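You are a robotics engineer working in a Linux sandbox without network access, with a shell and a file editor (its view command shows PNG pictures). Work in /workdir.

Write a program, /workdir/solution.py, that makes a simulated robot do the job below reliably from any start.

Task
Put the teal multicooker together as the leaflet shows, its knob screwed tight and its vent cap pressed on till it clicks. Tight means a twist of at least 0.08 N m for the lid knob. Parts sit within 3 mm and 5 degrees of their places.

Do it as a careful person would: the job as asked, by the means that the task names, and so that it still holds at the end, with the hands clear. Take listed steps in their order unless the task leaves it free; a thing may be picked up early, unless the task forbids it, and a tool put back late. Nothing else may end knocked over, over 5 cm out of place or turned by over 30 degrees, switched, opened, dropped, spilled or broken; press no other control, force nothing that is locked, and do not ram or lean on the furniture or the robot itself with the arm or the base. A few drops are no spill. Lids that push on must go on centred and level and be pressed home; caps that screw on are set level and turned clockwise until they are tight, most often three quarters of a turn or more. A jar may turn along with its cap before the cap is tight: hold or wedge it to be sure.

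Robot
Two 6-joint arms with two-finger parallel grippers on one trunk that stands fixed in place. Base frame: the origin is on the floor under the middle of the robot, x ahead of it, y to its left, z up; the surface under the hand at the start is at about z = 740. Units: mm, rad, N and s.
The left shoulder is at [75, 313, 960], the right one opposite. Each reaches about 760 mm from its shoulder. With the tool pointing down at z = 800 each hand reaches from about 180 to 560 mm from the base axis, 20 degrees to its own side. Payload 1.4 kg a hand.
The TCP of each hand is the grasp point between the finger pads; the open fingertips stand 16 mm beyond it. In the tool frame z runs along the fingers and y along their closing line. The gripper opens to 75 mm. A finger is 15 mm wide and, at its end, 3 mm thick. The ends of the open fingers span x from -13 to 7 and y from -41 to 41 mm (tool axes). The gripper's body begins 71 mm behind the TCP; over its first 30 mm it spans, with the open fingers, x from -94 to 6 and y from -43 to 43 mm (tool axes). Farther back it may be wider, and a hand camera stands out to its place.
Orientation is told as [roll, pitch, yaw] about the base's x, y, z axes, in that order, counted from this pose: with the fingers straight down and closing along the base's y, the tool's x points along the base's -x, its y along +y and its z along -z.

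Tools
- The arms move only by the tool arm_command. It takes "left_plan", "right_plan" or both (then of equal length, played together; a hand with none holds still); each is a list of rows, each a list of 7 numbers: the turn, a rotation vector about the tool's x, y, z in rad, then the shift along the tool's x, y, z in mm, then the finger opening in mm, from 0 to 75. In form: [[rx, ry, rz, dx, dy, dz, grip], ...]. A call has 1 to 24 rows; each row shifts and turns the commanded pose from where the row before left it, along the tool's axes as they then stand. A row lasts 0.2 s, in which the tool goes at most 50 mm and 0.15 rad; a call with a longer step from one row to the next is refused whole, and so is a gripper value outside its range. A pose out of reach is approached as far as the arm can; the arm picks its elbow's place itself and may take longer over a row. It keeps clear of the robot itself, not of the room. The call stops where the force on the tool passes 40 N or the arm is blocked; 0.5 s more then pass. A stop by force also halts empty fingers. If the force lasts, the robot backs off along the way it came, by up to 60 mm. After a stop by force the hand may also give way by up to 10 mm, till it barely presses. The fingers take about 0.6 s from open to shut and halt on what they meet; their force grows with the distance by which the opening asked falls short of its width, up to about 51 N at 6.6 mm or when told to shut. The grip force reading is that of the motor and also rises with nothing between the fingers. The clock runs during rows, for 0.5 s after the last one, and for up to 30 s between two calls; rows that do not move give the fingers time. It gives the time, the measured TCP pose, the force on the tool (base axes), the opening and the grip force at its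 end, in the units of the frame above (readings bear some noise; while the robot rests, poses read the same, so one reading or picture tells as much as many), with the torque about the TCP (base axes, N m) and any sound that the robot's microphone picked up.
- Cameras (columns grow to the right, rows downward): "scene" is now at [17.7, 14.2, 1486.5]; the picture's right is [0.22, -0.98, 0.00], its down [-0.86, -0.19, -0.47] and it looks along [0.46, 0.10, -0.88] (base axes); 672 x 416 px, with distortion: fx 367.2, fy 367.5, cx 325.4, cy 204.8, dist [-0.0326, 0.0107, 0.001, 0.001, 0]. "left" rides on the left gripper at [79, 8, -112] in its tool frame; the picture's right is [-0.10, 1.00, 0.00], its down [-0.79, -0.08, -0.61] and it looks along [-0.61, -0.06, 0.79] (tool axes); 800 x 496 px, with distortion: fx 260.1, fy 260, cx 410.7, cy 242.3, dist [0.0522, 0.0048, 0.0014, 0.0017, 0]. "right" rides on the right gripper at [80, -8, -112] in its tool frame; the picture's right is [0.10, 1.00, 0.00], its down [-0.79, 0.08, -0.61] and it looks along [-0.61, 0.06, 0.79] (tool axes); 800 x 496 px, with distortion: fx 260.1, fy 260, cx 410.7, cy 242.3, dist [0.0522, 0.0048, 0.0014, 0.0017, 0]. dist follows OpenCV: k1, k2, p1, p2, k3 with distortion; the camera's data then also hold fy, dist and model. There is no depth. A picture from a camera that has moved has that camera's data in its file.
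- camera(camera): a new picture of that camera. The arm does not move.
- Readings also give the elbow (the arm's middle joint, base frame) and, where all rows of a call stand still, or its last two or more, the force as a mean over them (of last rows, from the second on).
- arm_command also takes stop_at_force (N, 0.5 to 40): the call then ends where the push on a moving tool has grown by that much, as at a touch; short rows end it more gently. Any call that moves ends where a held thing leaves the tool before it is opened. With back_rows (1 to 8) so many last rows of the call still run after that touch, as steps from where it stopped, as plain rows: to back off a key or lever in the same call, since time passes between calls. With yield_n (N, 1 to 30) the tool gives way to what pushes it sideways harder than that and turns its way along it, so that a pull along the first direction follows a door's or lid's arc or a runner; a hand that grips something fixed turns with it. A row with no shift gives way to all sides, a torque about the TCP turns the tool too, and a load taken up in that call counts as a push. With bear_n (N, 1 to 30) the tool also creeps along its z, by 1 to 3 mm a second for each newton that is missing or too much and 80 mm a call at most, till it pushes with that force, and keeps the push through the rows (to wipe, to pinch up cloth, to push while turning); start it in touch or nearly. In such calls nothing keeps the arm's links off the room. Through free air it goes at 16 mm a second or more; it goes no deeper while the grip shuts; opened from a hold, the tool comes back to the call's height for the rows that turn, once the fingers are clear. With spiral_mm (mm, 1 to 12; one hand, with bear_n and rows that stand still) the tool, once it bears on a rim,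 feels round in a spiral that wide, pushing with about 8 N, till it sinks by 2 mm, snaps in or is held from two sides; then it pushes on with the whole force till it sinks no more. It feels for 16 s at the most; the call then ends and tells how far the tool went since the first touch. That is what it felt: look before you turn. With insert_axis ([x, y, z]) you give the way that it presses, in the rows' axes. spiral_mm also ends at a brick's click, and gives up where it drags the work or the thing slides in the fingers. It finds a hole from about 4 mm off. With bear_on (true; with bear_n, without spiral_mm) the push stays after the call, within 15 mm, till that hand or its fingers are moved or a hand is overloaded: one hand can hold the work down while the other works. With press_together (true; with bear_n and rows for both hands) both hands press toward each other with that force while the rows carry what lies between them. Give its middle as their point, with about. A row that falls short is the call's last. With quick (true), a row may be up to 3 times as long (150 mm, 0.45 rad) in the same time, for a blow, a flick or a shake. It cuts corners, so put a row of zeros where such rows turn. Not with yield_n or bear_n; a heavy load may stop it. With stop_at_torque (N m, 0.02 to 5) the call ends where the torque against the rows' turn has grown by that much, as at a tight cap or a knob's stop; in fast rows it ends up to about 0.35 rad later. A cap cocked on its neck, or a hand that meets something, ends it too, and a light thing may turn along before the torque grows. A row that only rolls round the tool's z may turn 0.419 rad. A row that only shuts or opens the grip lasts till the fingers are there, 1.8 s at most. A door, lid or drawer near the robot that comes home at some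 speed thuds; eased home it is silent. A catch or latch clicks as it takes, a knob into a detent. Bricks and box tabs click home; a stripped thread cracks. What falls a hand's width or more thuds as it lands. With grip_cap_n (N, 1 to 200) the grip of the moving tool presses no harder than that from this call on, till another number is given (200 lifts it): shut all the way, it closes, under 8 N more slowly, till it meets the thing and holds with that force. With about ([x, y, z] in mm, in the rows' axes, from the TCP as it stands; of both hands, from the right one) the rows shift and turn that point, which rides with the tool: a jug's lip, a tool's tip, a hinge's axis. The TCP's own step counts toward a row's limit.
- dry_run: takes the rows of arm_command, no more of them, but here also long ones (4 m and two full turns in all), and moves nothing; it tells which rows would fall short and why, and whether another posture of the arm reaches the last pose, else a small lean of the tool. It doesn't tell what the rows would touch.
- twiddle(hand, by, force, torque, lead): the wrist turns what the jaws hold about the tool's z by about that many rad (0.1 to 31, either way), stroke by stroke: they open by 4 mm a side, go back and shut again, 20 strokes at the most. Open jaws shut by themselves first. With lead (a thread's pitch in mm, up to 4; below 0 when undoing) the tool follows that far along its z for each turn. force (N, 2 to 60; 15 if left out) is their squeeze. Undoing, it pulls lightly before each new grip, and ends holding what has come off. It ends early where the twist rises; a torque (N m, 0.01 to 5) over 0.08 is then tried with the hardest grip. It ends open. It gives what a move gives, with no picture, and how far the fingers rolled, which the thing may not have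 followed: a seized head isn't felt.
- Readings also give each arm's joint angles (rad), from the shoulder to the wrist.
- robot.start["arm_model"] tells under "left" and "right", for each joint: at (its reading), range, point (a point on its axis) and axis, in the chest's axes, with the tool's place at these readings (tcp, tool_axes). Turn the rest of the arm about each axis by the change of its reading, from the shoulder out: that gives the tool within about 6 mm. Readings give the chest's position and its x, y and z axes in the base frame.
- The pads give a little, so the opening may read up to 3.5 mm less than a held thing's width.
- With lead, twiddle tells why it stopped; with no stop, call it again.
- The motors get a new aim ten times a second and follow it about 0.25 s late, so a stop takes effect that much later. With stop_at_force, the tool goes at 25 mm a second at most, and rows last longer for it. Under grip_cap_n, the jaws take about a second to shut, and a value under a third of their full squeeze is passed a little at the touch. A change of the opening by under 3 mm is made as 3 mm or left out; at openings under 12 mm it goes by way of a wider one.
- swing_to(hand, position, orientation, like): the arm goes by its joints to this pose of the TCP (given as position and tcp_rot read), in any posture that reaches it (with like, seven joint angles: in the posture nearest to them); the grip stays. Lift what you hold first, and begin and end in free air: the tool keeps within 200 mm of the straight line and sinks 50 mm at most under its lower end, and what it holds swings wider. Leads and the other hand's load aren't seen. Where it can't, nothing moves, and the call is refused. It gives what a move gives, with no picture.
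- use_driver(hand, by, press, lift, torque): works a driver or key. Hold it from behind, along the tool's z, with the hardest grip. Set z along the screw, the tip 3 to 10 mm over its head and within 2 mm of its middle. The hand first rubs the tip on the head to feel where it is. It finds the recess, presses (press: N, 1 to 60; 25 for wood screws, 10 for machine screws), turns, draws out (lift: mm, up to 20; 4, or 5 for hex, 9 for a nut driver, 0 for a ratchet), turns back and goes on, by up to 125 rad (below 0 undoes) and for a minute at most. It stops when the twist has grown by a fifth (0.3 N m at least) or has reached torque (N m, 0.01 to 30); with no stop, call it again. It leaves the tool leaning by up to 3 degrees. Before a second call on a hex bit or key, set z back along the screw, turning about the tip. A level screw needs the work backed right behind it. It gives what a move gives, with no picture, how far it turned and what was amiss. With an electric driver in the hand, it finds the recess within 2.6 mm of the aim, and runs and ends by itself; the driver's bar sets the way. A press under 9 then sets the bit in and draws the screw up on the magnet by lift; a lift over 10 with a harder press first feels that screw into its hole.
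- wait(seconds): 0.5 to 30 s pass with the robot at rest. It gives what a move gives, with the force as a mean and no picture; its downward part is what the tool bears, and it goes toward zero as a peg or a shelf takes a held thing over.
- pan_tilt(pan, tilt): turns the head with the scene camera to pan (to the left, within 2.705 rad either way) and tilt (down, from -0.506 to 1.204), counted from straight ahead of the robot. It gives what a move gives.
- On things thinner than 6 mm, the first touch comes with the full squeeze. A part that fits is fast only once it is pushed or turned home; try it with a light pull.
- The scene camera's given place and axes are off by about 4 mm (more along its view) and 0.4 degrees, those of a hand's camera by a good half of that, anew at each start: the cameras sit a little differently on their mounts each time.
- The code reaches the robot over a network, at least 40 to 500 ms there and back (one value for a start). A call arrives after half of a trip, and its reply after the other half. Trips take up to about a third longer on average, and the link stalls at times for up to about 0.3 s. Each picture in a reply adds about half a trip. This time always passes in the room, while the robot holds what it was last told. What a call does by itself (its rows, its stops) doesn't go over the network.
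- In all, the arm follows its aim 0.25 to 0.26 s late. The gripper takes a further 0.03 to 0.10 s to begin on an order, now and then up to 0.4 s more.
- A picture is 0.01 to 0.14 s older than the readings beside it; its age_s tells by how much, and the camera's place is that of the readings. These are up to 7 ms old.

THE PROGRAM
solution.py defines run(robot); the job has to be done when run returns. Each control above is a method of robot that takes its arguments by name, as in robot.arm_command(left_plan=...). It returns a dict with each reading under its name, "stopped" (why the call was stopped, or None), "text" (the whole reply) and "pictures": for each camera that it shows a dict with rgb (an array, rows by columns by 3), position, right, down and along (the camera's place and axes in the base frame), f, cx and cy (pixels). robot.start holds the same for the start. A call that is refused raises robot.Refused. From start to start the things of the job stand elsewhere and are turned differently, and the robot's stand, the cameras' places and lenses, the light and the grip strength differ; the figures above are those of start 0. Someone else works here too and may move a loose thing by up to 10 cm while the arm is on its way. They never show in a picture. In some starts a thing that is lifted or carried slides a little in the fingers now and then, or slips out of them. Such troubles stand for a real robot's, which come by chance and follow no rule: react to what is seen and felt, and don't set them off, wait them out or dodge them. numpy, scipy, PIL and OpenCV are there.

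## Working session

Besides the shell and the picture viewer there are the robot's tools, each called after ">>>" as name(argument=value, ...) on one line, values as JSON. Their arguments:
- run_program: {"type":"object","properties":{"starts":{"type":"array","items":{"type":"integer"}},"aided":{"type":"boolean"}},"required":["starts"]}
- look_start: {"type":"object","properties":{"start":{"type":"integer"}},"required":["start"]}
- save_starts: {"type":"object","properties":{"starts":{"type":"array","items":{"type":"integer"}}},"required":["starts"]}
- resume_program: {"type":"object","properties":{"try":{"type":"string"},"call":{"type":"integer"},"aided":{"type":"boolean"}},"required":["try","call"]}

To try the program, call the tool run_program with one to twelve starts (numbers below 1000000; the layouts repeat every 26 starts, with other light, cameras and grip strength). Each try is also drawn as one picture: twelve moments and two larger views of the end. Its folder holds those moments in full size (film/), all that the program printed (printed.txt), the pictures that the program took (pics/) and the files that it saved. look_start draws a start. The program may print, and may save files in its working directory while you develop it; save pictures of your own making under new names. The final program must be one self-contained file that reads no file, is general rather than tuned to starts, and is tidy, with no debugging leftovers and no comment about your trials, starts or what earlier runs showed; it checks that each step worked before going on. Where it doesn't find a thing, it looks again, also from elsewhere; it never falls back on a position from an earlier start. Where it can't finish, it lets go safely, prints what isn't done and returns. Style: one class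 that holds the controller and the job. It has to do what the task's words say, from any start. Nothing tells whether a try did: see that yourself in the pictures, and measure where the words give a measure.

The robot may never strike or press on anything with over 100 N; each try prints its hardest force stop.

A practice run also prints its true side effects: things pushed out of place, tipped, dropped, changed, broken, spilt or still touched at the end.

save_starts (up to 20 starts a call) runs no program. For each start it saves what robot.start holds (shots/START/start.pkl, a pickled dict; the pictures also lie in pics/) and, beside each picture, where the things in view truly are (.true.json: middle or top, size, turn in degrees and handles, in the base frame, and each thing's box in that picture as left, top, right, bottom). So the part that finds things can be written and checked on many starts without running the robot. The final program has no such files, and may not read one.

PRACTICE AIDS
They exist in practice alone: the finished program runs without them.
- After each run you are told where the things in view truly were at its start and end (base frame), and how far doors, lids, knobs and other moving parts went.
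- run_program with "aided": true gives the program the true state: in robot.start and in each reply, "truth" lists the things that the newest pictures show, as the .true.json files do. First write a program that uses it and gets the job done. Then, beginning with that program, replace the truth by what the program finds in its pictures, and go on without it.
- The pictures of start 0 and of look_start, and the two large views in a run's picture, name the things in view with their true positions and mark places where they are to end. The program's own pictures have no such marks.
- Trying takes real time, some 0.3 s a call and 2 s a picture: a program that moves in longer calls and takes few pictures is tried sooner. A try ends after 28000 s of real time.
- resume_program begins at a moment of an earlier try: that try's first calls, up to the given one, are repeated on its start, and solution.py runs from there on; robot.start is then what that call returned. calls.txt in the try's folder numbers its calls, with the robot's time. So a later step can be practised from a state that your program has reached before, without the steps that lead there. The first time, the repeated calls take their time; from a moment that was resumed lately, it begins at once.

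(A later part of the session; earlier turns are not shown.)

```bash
            depth, colour = np.minimum(depth, reach), np.where(reach < depth, paint, colour)
        return depth, colour

    FINGER_SHAPE = solid(hull(FINGER, ROBOT))

    def finger_pose(self, arm, side):
        return self.tool(arm) @ frame((0, side * arm.gap / 2, 0), np.diag([1, side, 1]))

    # ------------------------------------------------ fitting parts to edges

    def edges_of(self, view, part, pose):
        """The part's edges that the camera sees at this pose, with the change of colour to expect at each."""
        eye = self.eye_of(view)
        relative = invert(eye) @ pose
        scale = norm(carry(relative, [part.shape.middle])[0]) / view.focal[0]
        points, directions = outline_points(part.shape, invert(relative)[:3, 3], max(3.5 * scale, 1.5))
        inside = self.sample(view.open, self.pixels(view, carry(relative, points))) > 0.9
        points, directions = points[inside], directions[inside]
        rays = carry(pose, points) - eye[:3, 3]
        across = np.cross(directions @ pose[:3, :3].T, rays)
        across *= (norm(rays) / np.maximum(norm(across), 1e-9) / view.focal[0])[:, None]
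        bodies = [(other.shape, pose if other is part else self.place_of(other)) for other in self.known_parts()]
        if part.pose is None:
            bodies.append((part.shape, pose))
        fan = np.vstack([rays + step * across for step in (-1.8, -0.3, 0.3, 1.8)])
        depth, colour = (a.reshape(4, -1) for a in self.cast(view, fan, bodies))
        behind = depth[1:3] - norm(rays)
        keep = (behind.max(0) > -1.2) & (behind.min(0) < 0.6 + 2 * scale) & (colour != ROBOT).all(0)
        keep &= (colour[0] == colour[1]) & (colour[2] == colour[3])
        keep &= (behind.min(0) > -8) | (behind.max(0) > 1e3)
        keep &= (colour[1] != colour[2]) | (behind.max(0) > 4 + 4 * scale)
        return self.expect(points[keep], directions[keep], colour[1, keep], colour[2, keep])

    def expect(self, points, directions, before, after):
        """Dark or strongly coloured stuff gives an edge a known sign; elsewhere brightness may go either way."""
        sides = np.array([before, after])
        dark = np.isin(sides, (BLACK, SHADE, ROBOT)).any(0) & (before != after)
        vivid = np.isin(sides, (TEAL, RED)).any(0) & (before != after)
        wooden = (sides == WOOD).any(0)
        change = self.opponents(COLOURS[after] - COLOURS[before])
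        change[:, 0] *= np.where(dark, 1, 0.2)
        change *= ((dark | vivid | wooden) / np.maximum(norm(change), 1e-6))[:, None]
        return SimpleNamespace(points=points, directions=directions, change=change,
                               either=np.where(dark | vivid, 0, np.where(wooden, 0.4, 0.7)),
                               trust=np.where(dark | vivid | wooden, 1.0, np.where(before == after, 0.4, 0.7)))

    def projected(self, view, edges, relative):
        """The edges' pixels, their normals, and how the pixels move with a twist of the part."""
        pixels = self.pixels(view, carry(relative, edges.points))
        moves = [np.eye(3)[k] for k in range(3)] + [np.cross(np.eye(3)[k], edges.points) for k in range(3)]
        slope = np.stack([(self.pixels(view, carry(relative, edges.points + 1e-4 * move)) - pixels) / 1e-4
                          for move in moves], -1)
        along = np.einsum("nij,nj->ni", slope[..., :3], edges.directions)
        return pixels, along[:, ::-1] * [1, -1] / np.maximum(norm(along), 1e-9)[:, None], slope

    def evidence(self, view, edges, pixels, normals, level=0):
        """How strongly the picture shows each edge at its row of pixels."""
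        right, down = (self.sample(image, pixels) for image in view.slopes[level])
        nx, ny = normals.T[:, :, None, None]
        across, along = right * nx + down * ny, right * ny - down * nx
        change, either = edges.change[:, None], edges.either[:, None]
        signed = (across * change).sum(-1) - 0.5 * np.abs((along * change).sum(-1))
        return np.maximum(signed, either * np.maximum(np.abs(across[..., 0]) - 0.5 * np.abs(along[..., 0]), 0))

    def nearest_edges(self, view, edges, pixels, normals, window):
        """The distance along its normal to each edge in the picture, and how sure that is."""
        steps = np.arange(-window - 1, window + 1.01, 0.5)
        profile = self.evidence(view, edges, pixels[:, None] + steps[:, None] * normals[:, None], normals)
        inner = profile[:, 2:-2]
        peaks = (inner >= profile[:, 1:-3]) & (inner > profile[:, 3:-1])
        merit = peaks * inner / (inner + 6) * np.exp(-0.5 * (steps[2:-2] / (0.6 * window)) ** 2)
        best, each = merit.argmax(1) + 2, np.arange(len(pixels))
        low, top, high = (profile[each, best + k] for k in (-2, 0, 2))
        offset = steps[best] + np.clip(0.5 * (low - high) / np.minimum(low - 2 * top + high, -1e-6), -0.5, 0.5)
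        return offset, (merit.max(1) > 0) * top ** 2 / (top ** 2 + 2.5 ** 2)

    def rough_fit(self, view, edges, relative, cover):
        """Searches the likely twists of the part for the one that lays its edges best on the picture."""
        pixels, normals, slope = self.projected(view, edges, relative)
        values, vectors = np.linalg.eigh(cover)
        root = vectors * np.sqrt(np.maximum(values, 0))
        spread = np.sqrt(np.square(np.einsum("ni,nij->nj", normals, slope) @ root).sum(1).mean())
        if spread < 1.0:
            return np.zeros(6)
        some = self.random.permutation(len(pixels))[:110]
        edges = SimpleNamespace(**{key: value[some] for key, value in vars(edges).items()})
        draws = 1.3 * self.random.standard_normal((int(np.clip(60 * spread ** 2, 300, 5000)), 6))
        for level, width in ((1, 3.0), (1, 1.5), (0, 0.8), (0, 0)):
            tried = pixels[some, None] + np.einsum("nij,kj->nki", slope[some] @ root, draws)
            strength = self.evidence(view, edges, tried, normals[some], level)
            merit = edges.trust @ (strength / (strength + 4)) / edges.trust.sum() - 0.004 * np.square(draws).sum(1)
            best = draws[np.argsort(-merit)[:8]]
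            draws = np.vstack([best, np.repeat(best, 40, 0) + self.random.standard_normal((320, 6)) * min(width / spread, 0.7)])
        return root @ best[0]

    def fine_fit(self, view, edges, relative, cover, change, windows):
        """Pulls the edges onto those of the picture. Returns the twist, what the picture tells, and the share found."""
        for window in windows:
            pixels, normals, slope = self.projected(view, edges, relative @ twist(change))
            offset, sure = self.nearest_edges(view, edges, pixels, normals, window)
            slope = np.einsum("ni,nij->nj", normals, slope)
            wanted, miss = offset + slope @ change, offset
            for _ in range(3):
                weight = edges.trust * sure / (1 + (miss / (0.3 * window)) ** 2) ** 2 / 0.8 ** 2
                information, pull = slope.T @ (slope * weight[:, None]), slope.T @ (weight * wanted)
                change = cover @ np.linalg.solve(np.eye(6) + information @ cover, pull)
                miss = wanted - slope @ change
        share = (edges.trust * sure * (np.abs(miss) < 1.1)).sum() / edges.trust.sum()
        return change, information, pull, share

    MODEL_NOISE = np.diag([0.3, 0.3, 0.3, 0.003, 0.003, 0.004]) ** 2

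    def slope_in_view(self, view, part):
        """How the part's pose as the camera sees it changes with the filter's rows."""
        rows = view.arm.rows if view.arm else np.arange(48, 54)
        if part.holder is view.arm and view.arm:
            rows = rows[12:18]
        elif part.holder:
            rows = np.r_[rows, part.holder.rows]
        slope = self.slope_of(lambda: invert(self.eye_of(view)) @ self.place_of(part), rows)
        slope[:, part.rows] = np.eye(6)
        return slope

    def measure(self, view, part, needed=0.5):
        """Fits the part near its estimate and keeps a good fit. Returns the share of edges found; None if unseen."""
        pose, back = self.place_of(part), invert(self.eye_of(view))
        edges = self.edges_of(view, part, pose)
        if edges.trust.sum() < 10:
            return None
        slope = self.slope_in_view(view, part)
        cover = slope @ self.cover @ slope.T + self.MODEL_NOISE
        change = self.rough_fit(view, edges, back @ pose, cover)
        for windows in ((3.5, 2.5), (2, 2)):
            edges = self.edges_of(view, part, pose @ twist(change))
            if edges.trust.sum() < 10:
                return None
            change, information, pull, share = self.fine_fit(view, edges, back @ pose, cover, change, windows)
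        if change @ np.linalg.solve(cover, change) > 40:
            share = min(share, 0.9 * needed)
        if share >= needed:
            self.update(slope, information, pull, self.MODEL_NOISE)
        return share

    def measure_fingers(self, view):
        """Finds how the hand camera sits on the hand from the edges of the fingers."""
        arm = view.arm
        lines = np.array([(np.array(line) + [0, arm.gap / 2, 0]) * [1, side, 1] for side in (-1, 1) for line in FINGER_EDGES])
        ways = np.repeat(lines[:, 1] - lines[:, 0], 12, 0)
        points = np.repeat(lines[:, 0], 12, 0) + np.tile(np.linspace(0, 1, 12), 4)[:, None] * ways
        finger_first = np.repeat([True, False, False, True], 12)
        edges = self.expect(points, ways / norm(ways)[:, None], *np.where([finger_first, ~finger_first], ROBOT, STEEL))
        relative = invert(self.eye_of(view)) @ self.tool(arm)
        slope = self.slope_of(lambda: invert(self.eye_of(view)) @ self.tool(arm), arm.rows[12:18])
        cover = slope @ self.cover @ slope.T
        change = self.rough_fit(view, edges, relative, cover)
        _, information, pull, share = self.fine_fit(view, edges, relative, cover, change, (3, 2, 2))
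        if share > 0.7:
            self.update(slope, information, pull, 2 * self.MODEL_NOISE)
        return share

    def measure_all(self, view, first=()):
        """Measures the parts in sight, the large and near ones first."""
        eye = self.eye_of(view)[:3, 3]
        sizes = {p.name: p.shape.size / norm(self.place_of(p)[:3, 3] - eye) for p in self.known_parts()}
        names = sorted((n for n in sizes if sizes[n] > 0.04 or n in first or not view.arm), key=lambda n: -sizes[n])
        for name in names:
            self.loosen(self.parts[name], 0.12, yaw=0.002)
        return {name: self.measure(view, self.parts[name], 0.5 if name in first else 0.6) for name in names}
E
cat > c_find.py <<'E'

    # ------------------------------------------------------- finding parts

    CELL = 2.5
    PLAN = np.stack(np.meshgrid(np.arange(100, 1000, CELL), np.arange(-800, 850, CELL), [TABLE_Z], indexing="ij"),
                    -1)[:, :, 0]

    def plan_view(self, view):
        """The picture laid on the table's plane: for each colour, from -1 (not it) to 1 (it), 0 where hidden."""
        pixels = self.pixels(view, carry(invert(self.eye_of(view)), self.PLAN))
        red, green, blue = np.moveaxis(self.sample(cv2.GaussianBlur(view.rgb, (0, 0), 0.6), pixels), -1, 0)
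        light = (red + green + blue) / 3
        warm, teal = (red - blue) / (red + blue + 30), (green - red) / (green + red + 30)

        def above(value, level, width):
            return np.clip((value - level) / width, -1, 1)

        plain = np.minimum(above(-warm, -0.165, 0.05), above(-teal, -0.13, 0.04))
        maps = {WOOD: np.minimum.reduce([above(warm, 0.165, 0.05), above(teal, -0.25, 0.05), above(light, 55, 20)]),
                TEAL: above(teal, 0.08, 0.08), RED: above(-teal, 0.25, 0.1),
                BLACK: np.minimum(above(-light, -85, 25), above(-np.abs(teal), -0.2, 0.05)),
                WHITE: np.minimum(plain, above(light, 90, 30)), STEEL: np.minimum(plain, above(light, 70, 30)),
                GREY: np.minimum.reduce([plain, above(light, 40, 20), above(-light, -175, 30)]),
                SHADE: np.minimum(plain, above(-light, -165, 30))}
        seen = self.sample(view.open, pixels)
        return {colour: (value * seen).astype(np.float32) for colour, value in maps.items()}

    def find_table(self, maps):
        """The table's front and side edges, where the wood ends."""
        xs, ys = self.PLAN[:, 0, 0], self.PLAN[0, :, 1]

        def edge(profile, places, sign, low, high):
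            step = sign * np.convolve(profile, np.r_[np.ones(8), 0, -np.ones(8)], "same")
            return places[np.where((places > low) & (places < high), step, -np.inf).argmax()]

        front = edge(maps[WOOD][:, np.abs(ys - 50) < 350].mean(1), xs, 1, 150, 450)
        across = maps[WOOD][(xs > front) & (xs < front + 400)].mean(0)
        return SimpleNamespace(front=front, right=edge(across, ys, 1, -750, -300), left=edge(across, ys, -1, 300, 800))

    def clear_known(self, view, maps):
        """The maps without what the known parts cover, and without the background around the table."""
        seen = self.cast(view, self.PLAN.reshape(-1, 3) - self.eye_of(view)[:3, 3])[1].reshape(self.PLAN.shape[:2])
        free = cv2.erode((seen == WOOD).astype(np.float32), np.ones((3, 3)))
        x, y, table = self.PLAN[..., 0], self.PLAN[..., 1], self.bounds
        top = (x > table.front) & (x < table.front + 430) & (y > table.right) & (y < table.left)
        return {colour: np.where(top, value, 0 if colour == WOOD else np.minimum(value, 0.3)) * free
                for colour, value in maps.items()}

    def match(self, view, maps, shape, pose, reach):
        """Slides the part's outline over the maps around a pose. Returns the best score, up to 1, and its pose."""
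        eye, origin = self.eye_of(view)[:3, 3], self.PLAN[0, 0, :2]
        corners = carry(pose, shape.corners)
        if corners[:, 2].max() > eye[2] - 40:
            return -1.0, pose
        shadow = eye[:2] + (corners[:, :2] - eye[:2]) * ((eye[2] - TABLE_Z) / (eye[2] - corners[:, 2:]))
        steps, size = int(reach / self.CELL), np.array(self.PLAN.shape[:2])
        low = np.clip(((shadow.min(0) - origin) / self.CELL).astype(int) - 5, steps, size - steps)
        high = np.clip(((shadow.max(0) - origin) / self.CELL).astype(int) + 7, steps, size - steps)
        if (high - low).min() < 8:
            return -1.0, pose
        patch = self.PLAN[low[0]:high[0], low[1]:high[1]]
        rays = (patch.reshape(-1, 3) - eye) @ pose[:3, :3]
        depth, colour = first_hit(shape, carry(invert(pose), [eye])[0], rays / norm(rays)[:, None])
        body, colour = np.isfinite(depth).reshape(patch.shape[:2]), colour.reshape(patch.shape[:2])
        if not body.any():
            return -1.0, pose
        rim = (cv2.dilate(body.astype(np.uint8), np.ones((9, 9))) > 0) & ~body
        paints = np.unique(colour[body])
        weights = {paint: body & (colour == paint) for paint in paints}
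        total = sum(np.sqrt(weight.sum()) for weight in weights.values())
        weights = {paint: 0.7 * weight / np.sqrt(weight.sum()) / total for paint, weight in weights.items()}
        weights[WOOD] = 0.3 * rim / max(rim.sum(), 1)
        window = np.s_[low[0] - steps:high[0] + steps, low[1] - steps:high[1] + steps]
        scores = sum(cv2.matchTemplate(maps[paint][window], weight.astype(np.float32), cv2.TM_CCORR)
                     for paint, weight in weights.items())
        scale = self.CELL * (eye[2] - corners[:, 2].mean()) / (eye[2] - TABLE_Z)
        moves = (np.stack(np.indices(scores.shape), -1) - steps) * scale
        x, y, table = pose[0, 3] + moves[..., 0], pose[1, 3] + moves[..., 1], self.bounds
        scores[(x < table.front) | (x > table.front + 450) | (y < table.right) | (y > table.left)] = -1
        best = np.unravel_index(scores.argmax(), scores.shape)
        return float(scores[best]), shifted(pose, (*moves[best], 0))

    def search(self, view, maps, part):
        """The poses on the table where the part may stand, the best first."""
        table, step = self.bounds, 130 if view.arm is None else 70
        cells = itertools.product(np.arange(table.front + step / 2, table.front + 460, step),
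                                  np.arange(table.right + step / 2, table.left + step / 2, step), [TABLE_Z])
        rough_yaws = (0, 90 * DEG) if part.name == "paddle" else (0,)
        rough = sorted((self.match(view, maps, part.shape, upright(cell, yaw), 0.65 * step)
                        for cell in cells for yaw in rough_yaws), key=lambda found: -found[0])
        places = []
        for score, pose in rough:
            if score > max(0.05, rough[0][0] - 0.3) and all(norm(pose[:3, 3] - p) > 25 for p in places):
                places.append(pose[:3, 3])
        yaws = np.arange(0, part.period, 15 * DEG) if part.period and part.name != "lid" else [0.0]
        found = [max((self.match(view, maps, part.shape, upright(place, yaw), 15) for yaw in yaws),
                     key=lambda found: found[0]) for place in places[:3]]
        return sorted(found, key=lambda found: -found[0])

    def find_parts(self, view):
        """Looks for the parts whose places aren't known, the large ones first."""
        maps = self.plan_view(view)
        if self.bounds is None:
            self.bounds = self.find_table(maps)
        for name in ("cooker", "pot", "basket", "lid", "rack", "cap", "knob", "cup", "paddle"):
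            part = self.parts[name]
            if part.pose is not None:
                continue
            for score, pose in self.search(view, self.clear_known(view, maps), part):
                if score < 0.3:
                    break
                self.put(part, pose, 5.0, 0.0, 0.0 if name == "lid" else 8 * DEG)
                share = self.measure(view, part)
                if (share is None and score > 0.5) or (share or 0) >= 0.5:
                    break
                part.pose = None
E
cat > d_plan.py <<'E'

    # ------------------------------------------------------------ planning

    # Balls (x, y, z, radius) that cover a finger, whose pad is at y = 0, and the rest of the hand.
    FINGER_BALLS = np.array(
        [(x, thick / 2, z, max(thick / 2, 2.5))
         for z, back, thick in ((13.5, -6, 4), (8, -12, 5), (2, -18, 6.5), (-6, -26, 9), (-16, -36, 12),
                                (-28, -50, 17), (-43, -80, 24), (-58, -90, 26))
         for x in np.linspace(7 - max(thick / 2, 2.5), back + max(thick / 2, 2.5), 3 + (z < -20))])
    HAND_BALLS = np.array(
        [(x, y, -79, 15) for x in (-78, -43, -8) for y in (-30, 0, 30)]
        + [(-44, 0, z, 33) for z in (-110, -140, -170)]
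        + [(x, 0, -125, 9) for x in (5, 30, 55)] + [(89, y, -123, 17) for y in (-12, 12)], float)

    def hand_balls(self, gap):
        finger = self.FINGER_BALLS + [0, gap / 2, 0, 0]
        return np.vstack([finger, finger * [1, -1, 1, 1], self.HAND_BALLS])

    def balls_of(self, arm, joints, gap):
        """Middles and radii of balls that cover the arm at these joint readings."""
        links, hand = self.true_links(arm, joints), self.hand_balls(gap)
        shares = np.linspace(0, 1, 6)
        groups = [(5, hand[:, :3], hand[:, 3]), (4, [(-35, 0, -5), (-62, 0, -5)], [35, 35]),
                  (2, np.outer(shares, UP) * arm.lengths[1], [58, 48, 36, 32, 32, 40]),
                  (1, np.outer(shares[:-1], UP) * arm.lengths[0], [55, 45, 42, 42, 52])]
        return (np.concatenate([carry(links[..., k, :, :], points) for k, points, _ in groups], -2),
                np.concatenate([radii for _, _, radii in groups]))
E
cd ../dev; cat > load.py <<'E'
import sys,glob,json,pickle,os,time
os.environ['OMP_NUM_THREADS']='1';os.environ['OPENBLAS_NUM_THREADS']='1'
exec(''.join(open(f).read() for f in sorted(glob.glob('/workdir/src/[a-y]_*.py'))))
np.set_printoptions(precision=1,suppress=True,linewidth=200)
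NAMES={'mini multicooker':'cooker','inner pot':'pot','steam rack':'rack','steamer basket':'basket','steel lid':'lid','drip cup':'cup','rice paddle':'paddle','vent cap':'cap','lid knob':'knob'}
def truth(s):
    W={}
    for c in ['scene','left','right']:
        for t in json.load(open(f'/workdir/shots/{s%26}/pics/000_{c}.true.json'))['things']:
            if t['name'] in NAMES:
                n=NAMES[t['name']]; W[n]=upright((*t['centre'][:2],740),t['yaw']*DEG)@frame((0,2.5*(n=='cooker'),0))
    return W
def start(s): return pickle.load(open(f'/workdir/shots/{s}/start.pkl','rb'))
def loadpic(path):
    c=json.load(open(path+'.json')); c['rgb']=cv2.imread(path+'.png')[:,:,::-1].copy(); return c
def overlay(A,view,s=2,raw=None):
    im=cv2.resize(np.clip(view.rgb[:,:,::-1],0,255).astype(np.uint8),None,fx=s,fy=s,interpolation=cv2.INTER_CUBIC)
    for p in A.known_parts():
        e=A.edges_of(view,p,A.place_of(p))
        if len(e.points):
            for u,t in zip(A.pixels(view,carry(invert(A.eye_of(view))@A.place_of(p),e.points)),e.trust):
                cv2.circle(im,tuple(((u+.5)*s-.5).round().astype(int)),1,(255,0,255) if t>.9 else (0,255,0),-1)
    return im
E
cat > s1.py <<'E'
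exec(open('/workdir/dev/load.py').read())
def one(s):
    st=start(s); t=time.time(); A=Assembler(SimpleNamespace(start=st)); W=truth(s); log=[]
    for h in HANDS:
        a=A.arms[h]; e=twist_of(invert(a.read)@A.links_at(a,np.array(st[h+'_joint angles'])[[0,1,3,4,5,6]])[5])
        if np.abs(e[:3]).max()>1: print('fk',e)
    srch=A.search; sc={}
    def search(v,m,p):
        r=srch(v,m,p); sc[p.name]=[(round(x[0],2),int(norm(x[1][:2,3]-W[p.name][:2,3]))) for x in r]; return r
    A.search=search
    v=A.make_view('scene',st['pictures']['scene']); A.find_parts(v)
    o='%2d %4.1fs '%(s,time.time()-t)+str([int(x) for x in vars(A.bounds).values()])
    for n,p in A.parts.items():
        if p.pose is None: o+=' | %s - %s'%(n,sc[n][:1])
        else:
            d=norm(p.pose[:2,3]-W[n][:2,3])
            o+=' | %s %.2f %d'%(n[:3],sc[n][0][0],d)+('!!!' if d>20 else '')+(' y%d'%(wrap(yaw_of(p.pose)-yaw_of(W[n]),p.period)/DEG) if p.period and n!='lid' else '')
    cv2.imwrite(f'/tmp/s{s}.png',overlay(A,v))
    return o
if __name__=='__main__':
    from multiprocessing import Pool
    for o in Pool(2).map(one,eval(sys.argv[1])): print(o)
E
python3 s1.py "range(26)"
```

```text
 0  2.3s [202, -407, 625] | coo 0.67 9 y0 | pot 0.87 9 | rack - [(0.23, 254)] | bas 0.58 10 | lid - [(0.2, 6)] | cap - [(0.15, 462)] | kno 0.59 194!!! | cup 0.51 13 y-1 | paddle - [(0.5, 209)]
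 1  2.0s [302, -385, 515] | coo 0.52 7 y0 | pot 0.36 4 | rack - [(0.11, 512)] | basket - [(0.18, 207)] | lid - [(0.17, 511)] | cap 0.73 8 | knob - [(0.47, 466)] | cup - [(0.2, 5)] | paddle - [(0.23, 567)]
 2  2.6s [187, -417, 622] | coo 0.69 2 y0 | pot 0.89 2 | rac 0.67 2 | bas 0.49 3 | lid - [(0.32, 297)] | cap - [(0.16, 352)] | kno 0.76 694!!! | cup 0.45 2 y3 | pad 0.43 662!!! y35
 3  2.1s [187, -500, 535] | coo 0.49 11 y0 | pot 0.94 15 | rack - [(0.23, 6)] | bas 0.45 497!!! | lid - [(0.23, 303)] | cap - [(0.15, 453)] | kno 0.42 252!!! | cup 0.52 14 y-13 | pad 0.45 250!!! y18
 4  2.2s [190, -407, 620] | coo 0.59 2 y-179 | pot 0.88 3 | rack - [(0.26, 217)] | bas 0.60 4 | lid - [(0.28, 4)] | cap - [(0.15, 450)] | knob - [(0.47, 687)] | cup 0.42 5 y-30 | paddle - [(0.55, 675)]
 5  2.5s [195, -575, 482] | coo 0.61 7 y0 | pot 0.88 10 | rac 0.37 7 | bas 0.75 7 | lid 0.86 6 | cap - [(0.14, 501)] | kno 0.50 646!!! | cup - [(0.28, 495)] | paddle - [(0.21, 247)]
 6  2.2s [187, -505, 527] | coo 0.60 5 y0 | pot 0.90 6 | rack - [(0.24, 5)] | bas 0.51 6 | lid - [(0.18, 218)] | cap 0.63 7 | kno 0.59 821!!! | cup 0.37 8 y16 | paddle - [(0.57, 260)]
 7  2.3s [185, -412, 532] | coo 0.58 9 y0 | pot 0.87 12 | rack - [(0.11, 228)] | bas 0.63 10 | lid 0.69 8 | cap 0.88 10 | kno 0.54 433!!! | cup - [(0.27, 9)] | paddle - [(0.2, 356)]
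 8  2.8s [192, -377, 630] | coo 0.47 8 y0 | pot 0.91 9 | rack - [(0.11, 266)] | bas 0.45 9 | lid - [(0.16, 530)] | cap 0.84 9 | kno 0.73 781!!! | cup - [(0.16, 561)] | paddle - [(0.42, 639)]
 9  2.3s [197, -430, 622] | coo 0.62 3 y0 | pot 0.87 4 | rack - [(0.28, 174)] | bas 0.74 3 | lid - [(0.29, 5)] | cap - [(0.15, 267)] | kno 0.93 2 | cup 0.48 5 y-6 | paddle - [(0.52, 633)]
10  2.8s [192, -405, 625] | coo 0.36 2 y0 | pot 0.73 2 | rack - [(0.2, 218)] | bas 0.70 3 | lid - [(0.23, 1)] | cap - [(0.14, 448)] | knob - [(0.49, 402)] | cup - [(0.2, 630)] | paddle - [(0.58, 615)]
11  2.2s [197, -360, 632] | coo 0.69 5 y0 | pot 0.89 6 | rack - [(0.11, 449)] | bas 0.61 6 | lid 0.45 4 | cap 0.80 8 | kno 0.51 385!!! | cup - [(0.22, 642)] | paddle - [(0.17, 150)]
12  2.4s [192, -487, 580] | coo 0.59 6 y0 | pot 0.88 7 | rac 0.63 13 | bas 0.66 669!!! | lid - [(0.32, 227)] | cap - [(0.15, 337)] | knob - [(0.44, 719)] | cup 0.44 12 y-33 | paddle - [(0.43, 387)]
13  2.0s [200, -370, 637] | coo 0.62 10 y0 | pot 0.90 13 | rack - [(0.25, 184)] | bas 0.64 15 | lid - [(0.29, 5)] | cap - [(0.29, 7)] | kno 0.58 583!!! | cup - [(0.2, 789)] | paddle - [(0.52, 673)]
14  2.4s [200, -432, 610] | coo 0.71 4 y0 | pot 0.88 5 | rack - [(0.2, 4)] | bas 0.76 5 | lid 0.87 3 | cap 0.86 2 | kno 0.67 4 | cup 0.31 9 y-37 | pad 0.48 567!!! y-7
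15  2.2s [192, -407, 582] | coo 0.73 6 y0 | pot 0.91 11 | rack - [(0.14, 103)] | bas 0.61 8 | lid 0.61 6 | cap - [(0.32, 8)] | kno 0.74 446!!! | cup 0.49 10 y-1 | paddle - [(0.2, 554)]
16  2.2s [182, -452, 565] | coo 0.67 9 y0 | pot 0.87 8 | rack - [(0.23, 184)] | bas 0.66 10 | lid - [(0.22, 13)] | cap - [(0.15, 278)] | kno 0.60 768!!! | cup - [(0.24, 753)] | paddle - [(0.49, 659)]
17  2.4s [197, -480, 575] | coo 0.70 3 y0 | pot 0.83 3 | rack - [(0.28, 6)] | bas 0.62 4 | lid 0.40 5 | cap 0.81 3 | knob - [(0.47, 638)] | cup 0.35 4 y0 | paddle - [(0.56, 628)]
18  2.4s [202, -575, 487] | coo 0.72 13 y0 | pot 0.82 14 | rac 0.67 13 | bas 0.76 14 | lid 0.88 11 | cap - [(0.17, 13)] | kno 0.73 825!!! | cup - [(0.17, 312)] | paddle - [(0.21, 192)]
19  2.3s [192, -377, 622] | coo 0.52 3 y0 | pot 0.88 6 | rack - [(0.12, 203)] | bas 0.47 6 | lid 0.31 3 | cap - [(0.15, 361)] | kno 0.93 0 | cup 0.38 5 y25 | paddle - [(0.14, 299)]
20  2.5s [192, -432, 385] | coo 0.39 1 y0 | pot - [(0.25, 11)] | rack - [(0.14, 2)] | bas 0.35 510!!! | lid - [(0.13, 425)] | cap - [(0.13, 387)] | knob - [(0.67, 617)] | cup - [(0.23, 728)] | paddle - [(0.33, 359)]
21  2.2s [187, -452, 532] | coo 0.62 10 y0 | pot 0.82 10 | rack - [(0.14, 449)] | bas 0.58 10 | lid 0.42 7 | cap 0.77 9 | kno 0.45 818!!! | cup - [(0.2, 853)] | paddle - [(0.44, 293)]
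22  2.2s [187, -465, 322] | coo 0.42 3 y0 | pot - [(0.25, 10)] | rack - [(0.25, 6)] | bas 0.75 506!!! | lid - [(0.19, 212)] | cap 0.80 1 | knob - [(0.66, 673)] | cup - [(0.29, 891)] | pad 0.58 556!!! y-83
23  2.2s [195, -487, 537] | coo 0.59 10 y0 | pot 0.90 12 | rack - [(0.13, 154)] | bas 0.66 443!!! | lid 0.36 488!!! | cap - [(0.15, 417)] | kno 0.89 10 | cup 0.41 14 y-8 | paddle - [(0.21, 286)]
24  2.1s [190, -382, 627] | coo 0.55 5 y0 | pot 0.89 6 | rack - [(0.11, 250)] | bas 0.67 7 | lid 0.42 5 | cap - [(0.15, 483)] | kno 0.96 4 | cup 0.43 6 y-5 | paddle - [(0.16, 277)]
25  2.6s [192, -475, 585] | coo 0.55 7 y0 | pot 0.84 8 | rack - [(0.28, 8)] | bas 0.57 635!!! | lid 0.35 688!!! | cap 0.55 10 | kno 0.64 747!!! | cup - [(0.31, 804)] | pad 0.54 446!!! y-57
```

```bash
cd /workdir && ls -la . src dev runs && wc -l src/*.py dev/*.py
```

```text
.:
total 13044
drwxr-xr-x  8 agent agent    4096 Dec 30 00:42 .
drwxr-xr-x 22 root  root     4096 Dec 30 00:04 ..
drwxr-xr-x  2 agent agent    4096 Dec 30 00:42 dev
-rw-r--r--  1 agent agent    4501 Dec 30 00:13 layouts.txt
-rw-r--r--  1 agent agent 3723732 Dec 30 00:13 m0.png
-rw-r--r--  1 agent agent 3936335 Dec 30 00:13 m1.png
-rw-r--r--  1 agent agent 3431783 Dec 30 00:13 m2.png
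drwxr-xr-x  2 agent agent    4096 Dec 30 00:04 pics
drwxr-xr-x 12 agent agent    4096 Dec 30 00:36 runs
drwxr-xr-x 28 agent agent    4096 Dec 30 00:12 shots
-rw-r--r--  1 agent agent    5382 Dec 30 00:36 solution.py
drwxr-xr-x  2 agent agent    4096 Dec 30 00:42 src
drwxr-xr-x  3 agent agent    4096 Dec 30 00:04 start0
-rw-r--r--  1 agent agent     755 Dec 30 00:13 tab.py
-rw-r--r--  1 agent agent 2195708 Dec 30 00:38 v.png

dev:
total 204
drwxr-xr-x 2 agent agent   4096 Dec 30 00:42 .
drwxr-xr-x 8 agent agent   4096 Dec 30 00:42 ..
-rw-r--r-- 1 agent agent   1230 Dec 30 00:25 base.py
-rw-r--r-- 1 agent agent   2516 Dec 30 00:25 cams.pkl
-rw-r--r-- 1 agent agent 102740 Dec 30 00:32 cams2.pkl
-rw-r--r-- 1 agent agent  10281 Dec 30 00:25 fit.py
-rw-r--r-- 1 agent agent   1782 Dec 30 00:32 g.json
-rw-r--r-- 1 agent agent   2300 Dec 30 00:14 lib.py
-rw-r--r-- 1 agent agent   1439 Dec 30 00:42 load.py
-rw-r--r-- 1 agent agent    383 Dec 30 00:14 p1.py
-rw-r--r-- 1 agent agent   1197 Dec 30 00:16 p2.py
-rw-r--r-- 1 agent agent   1196 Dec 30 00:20 p3.py
-rw-r--r-- 1 agent agent   2479 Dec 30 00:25 p4.py
-rw-r--r-- 1 agent agent   1852 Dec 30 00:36 p5.py
-rw-r--r-- 1 agent agent   1152 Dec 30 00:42 s1.py
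-rw-r--r-- 1 agent agent    700 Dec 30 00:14 t1.py
-rw-r--r-- 1 agent agent    623 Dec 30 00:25 t2.py
-rw-r--r-- 1 agent agent   2529 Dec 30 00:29 t3.py
-rw-r--r-- 1 agent agent   1508 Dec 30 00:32 t4.py
-rw-r--r-- 1 agent agent   2737 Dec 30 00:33 t5.py
-rw-r--r-- 1 agent agent   2029 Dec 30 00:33 t6.py
-rw-r--r-- 1 agent agent   1316 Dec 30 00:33 t7.py
-rw-r--r-- 1 agent agent   1528 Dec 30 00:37 t8.py
-rw-r--r-- 1 agent agent   2009 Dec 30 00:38 t9.py

runs:
total 48
drwxr-xr-x 12 agent agent 4096 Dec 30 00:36 .
drwxr-xr-x  8 agent agent 4096 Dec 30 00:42 ..
drwxr-xr-x  3 agent agent 4096 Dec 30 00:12 003_start1
drwxr-xr-x  4 agent agent 4096 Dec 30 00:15 004_start0
drwxr-xr-x  4 agent agent 4096 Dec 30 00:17 005_start0
drwxr-xr-x  4 agent agent 4096 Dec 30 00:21 006_start0
drwxr-xr-x  4 agent agent 4096 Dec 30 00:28 007_start0
drwxr-xr-x  4 agent agent 4096 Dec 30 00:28 007_start14
drwxr-xr-x  4 agent agent 4096 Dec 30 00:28 007_start2
drwxr-xr-x  4 agent agent 4096 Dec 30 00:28 007_start7
drwxr-xr-x  4 agent agent 4096 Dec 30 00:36 008_start0
drwxr-xr-x  4 agent agent 4096 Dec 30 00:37 009_start0

src:
total 56
drwxr-xr-x 2 agent agent  4096 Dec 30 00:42 .
drwxr-xr-x 8 agent agent  4096 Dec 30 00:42 ..
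-rw-r--r-- 1 agent agent 10466 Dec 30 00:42 a_head.py
-rw-r--r-- 1 agent agent 23575 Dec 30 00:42 b_see.py
-rw-r--r-- 1 agent agent  7271 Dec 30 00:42 c_find.py
-rw-r--r-- 1 agent agent  1634 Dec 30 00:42 d_plan.py
  230 src/a_head.py
  420 src/b_see.py
  116 src/c_find.py
   27 src/d_plan.py
   23 dev/base.py
  169 dev/fit.py
   45 dev/lib.py
   23 dev/load.py
   11 dev/p1.py
   28 dev/p2.py
   35 dev/p3.py
   45 dev/p4.py
   35 dev/p5.py
   22 dev/s1.py
   16 dev/t1.py
   14 dev/t2.py
   47 dev/t3.py
   27 dev/t4.py
   47 dev/t5.py
   34 dev/t6.py
   18 dev/t7.py
   22 dev/t8.py
   32 dev/t9.py
 1486 total
```

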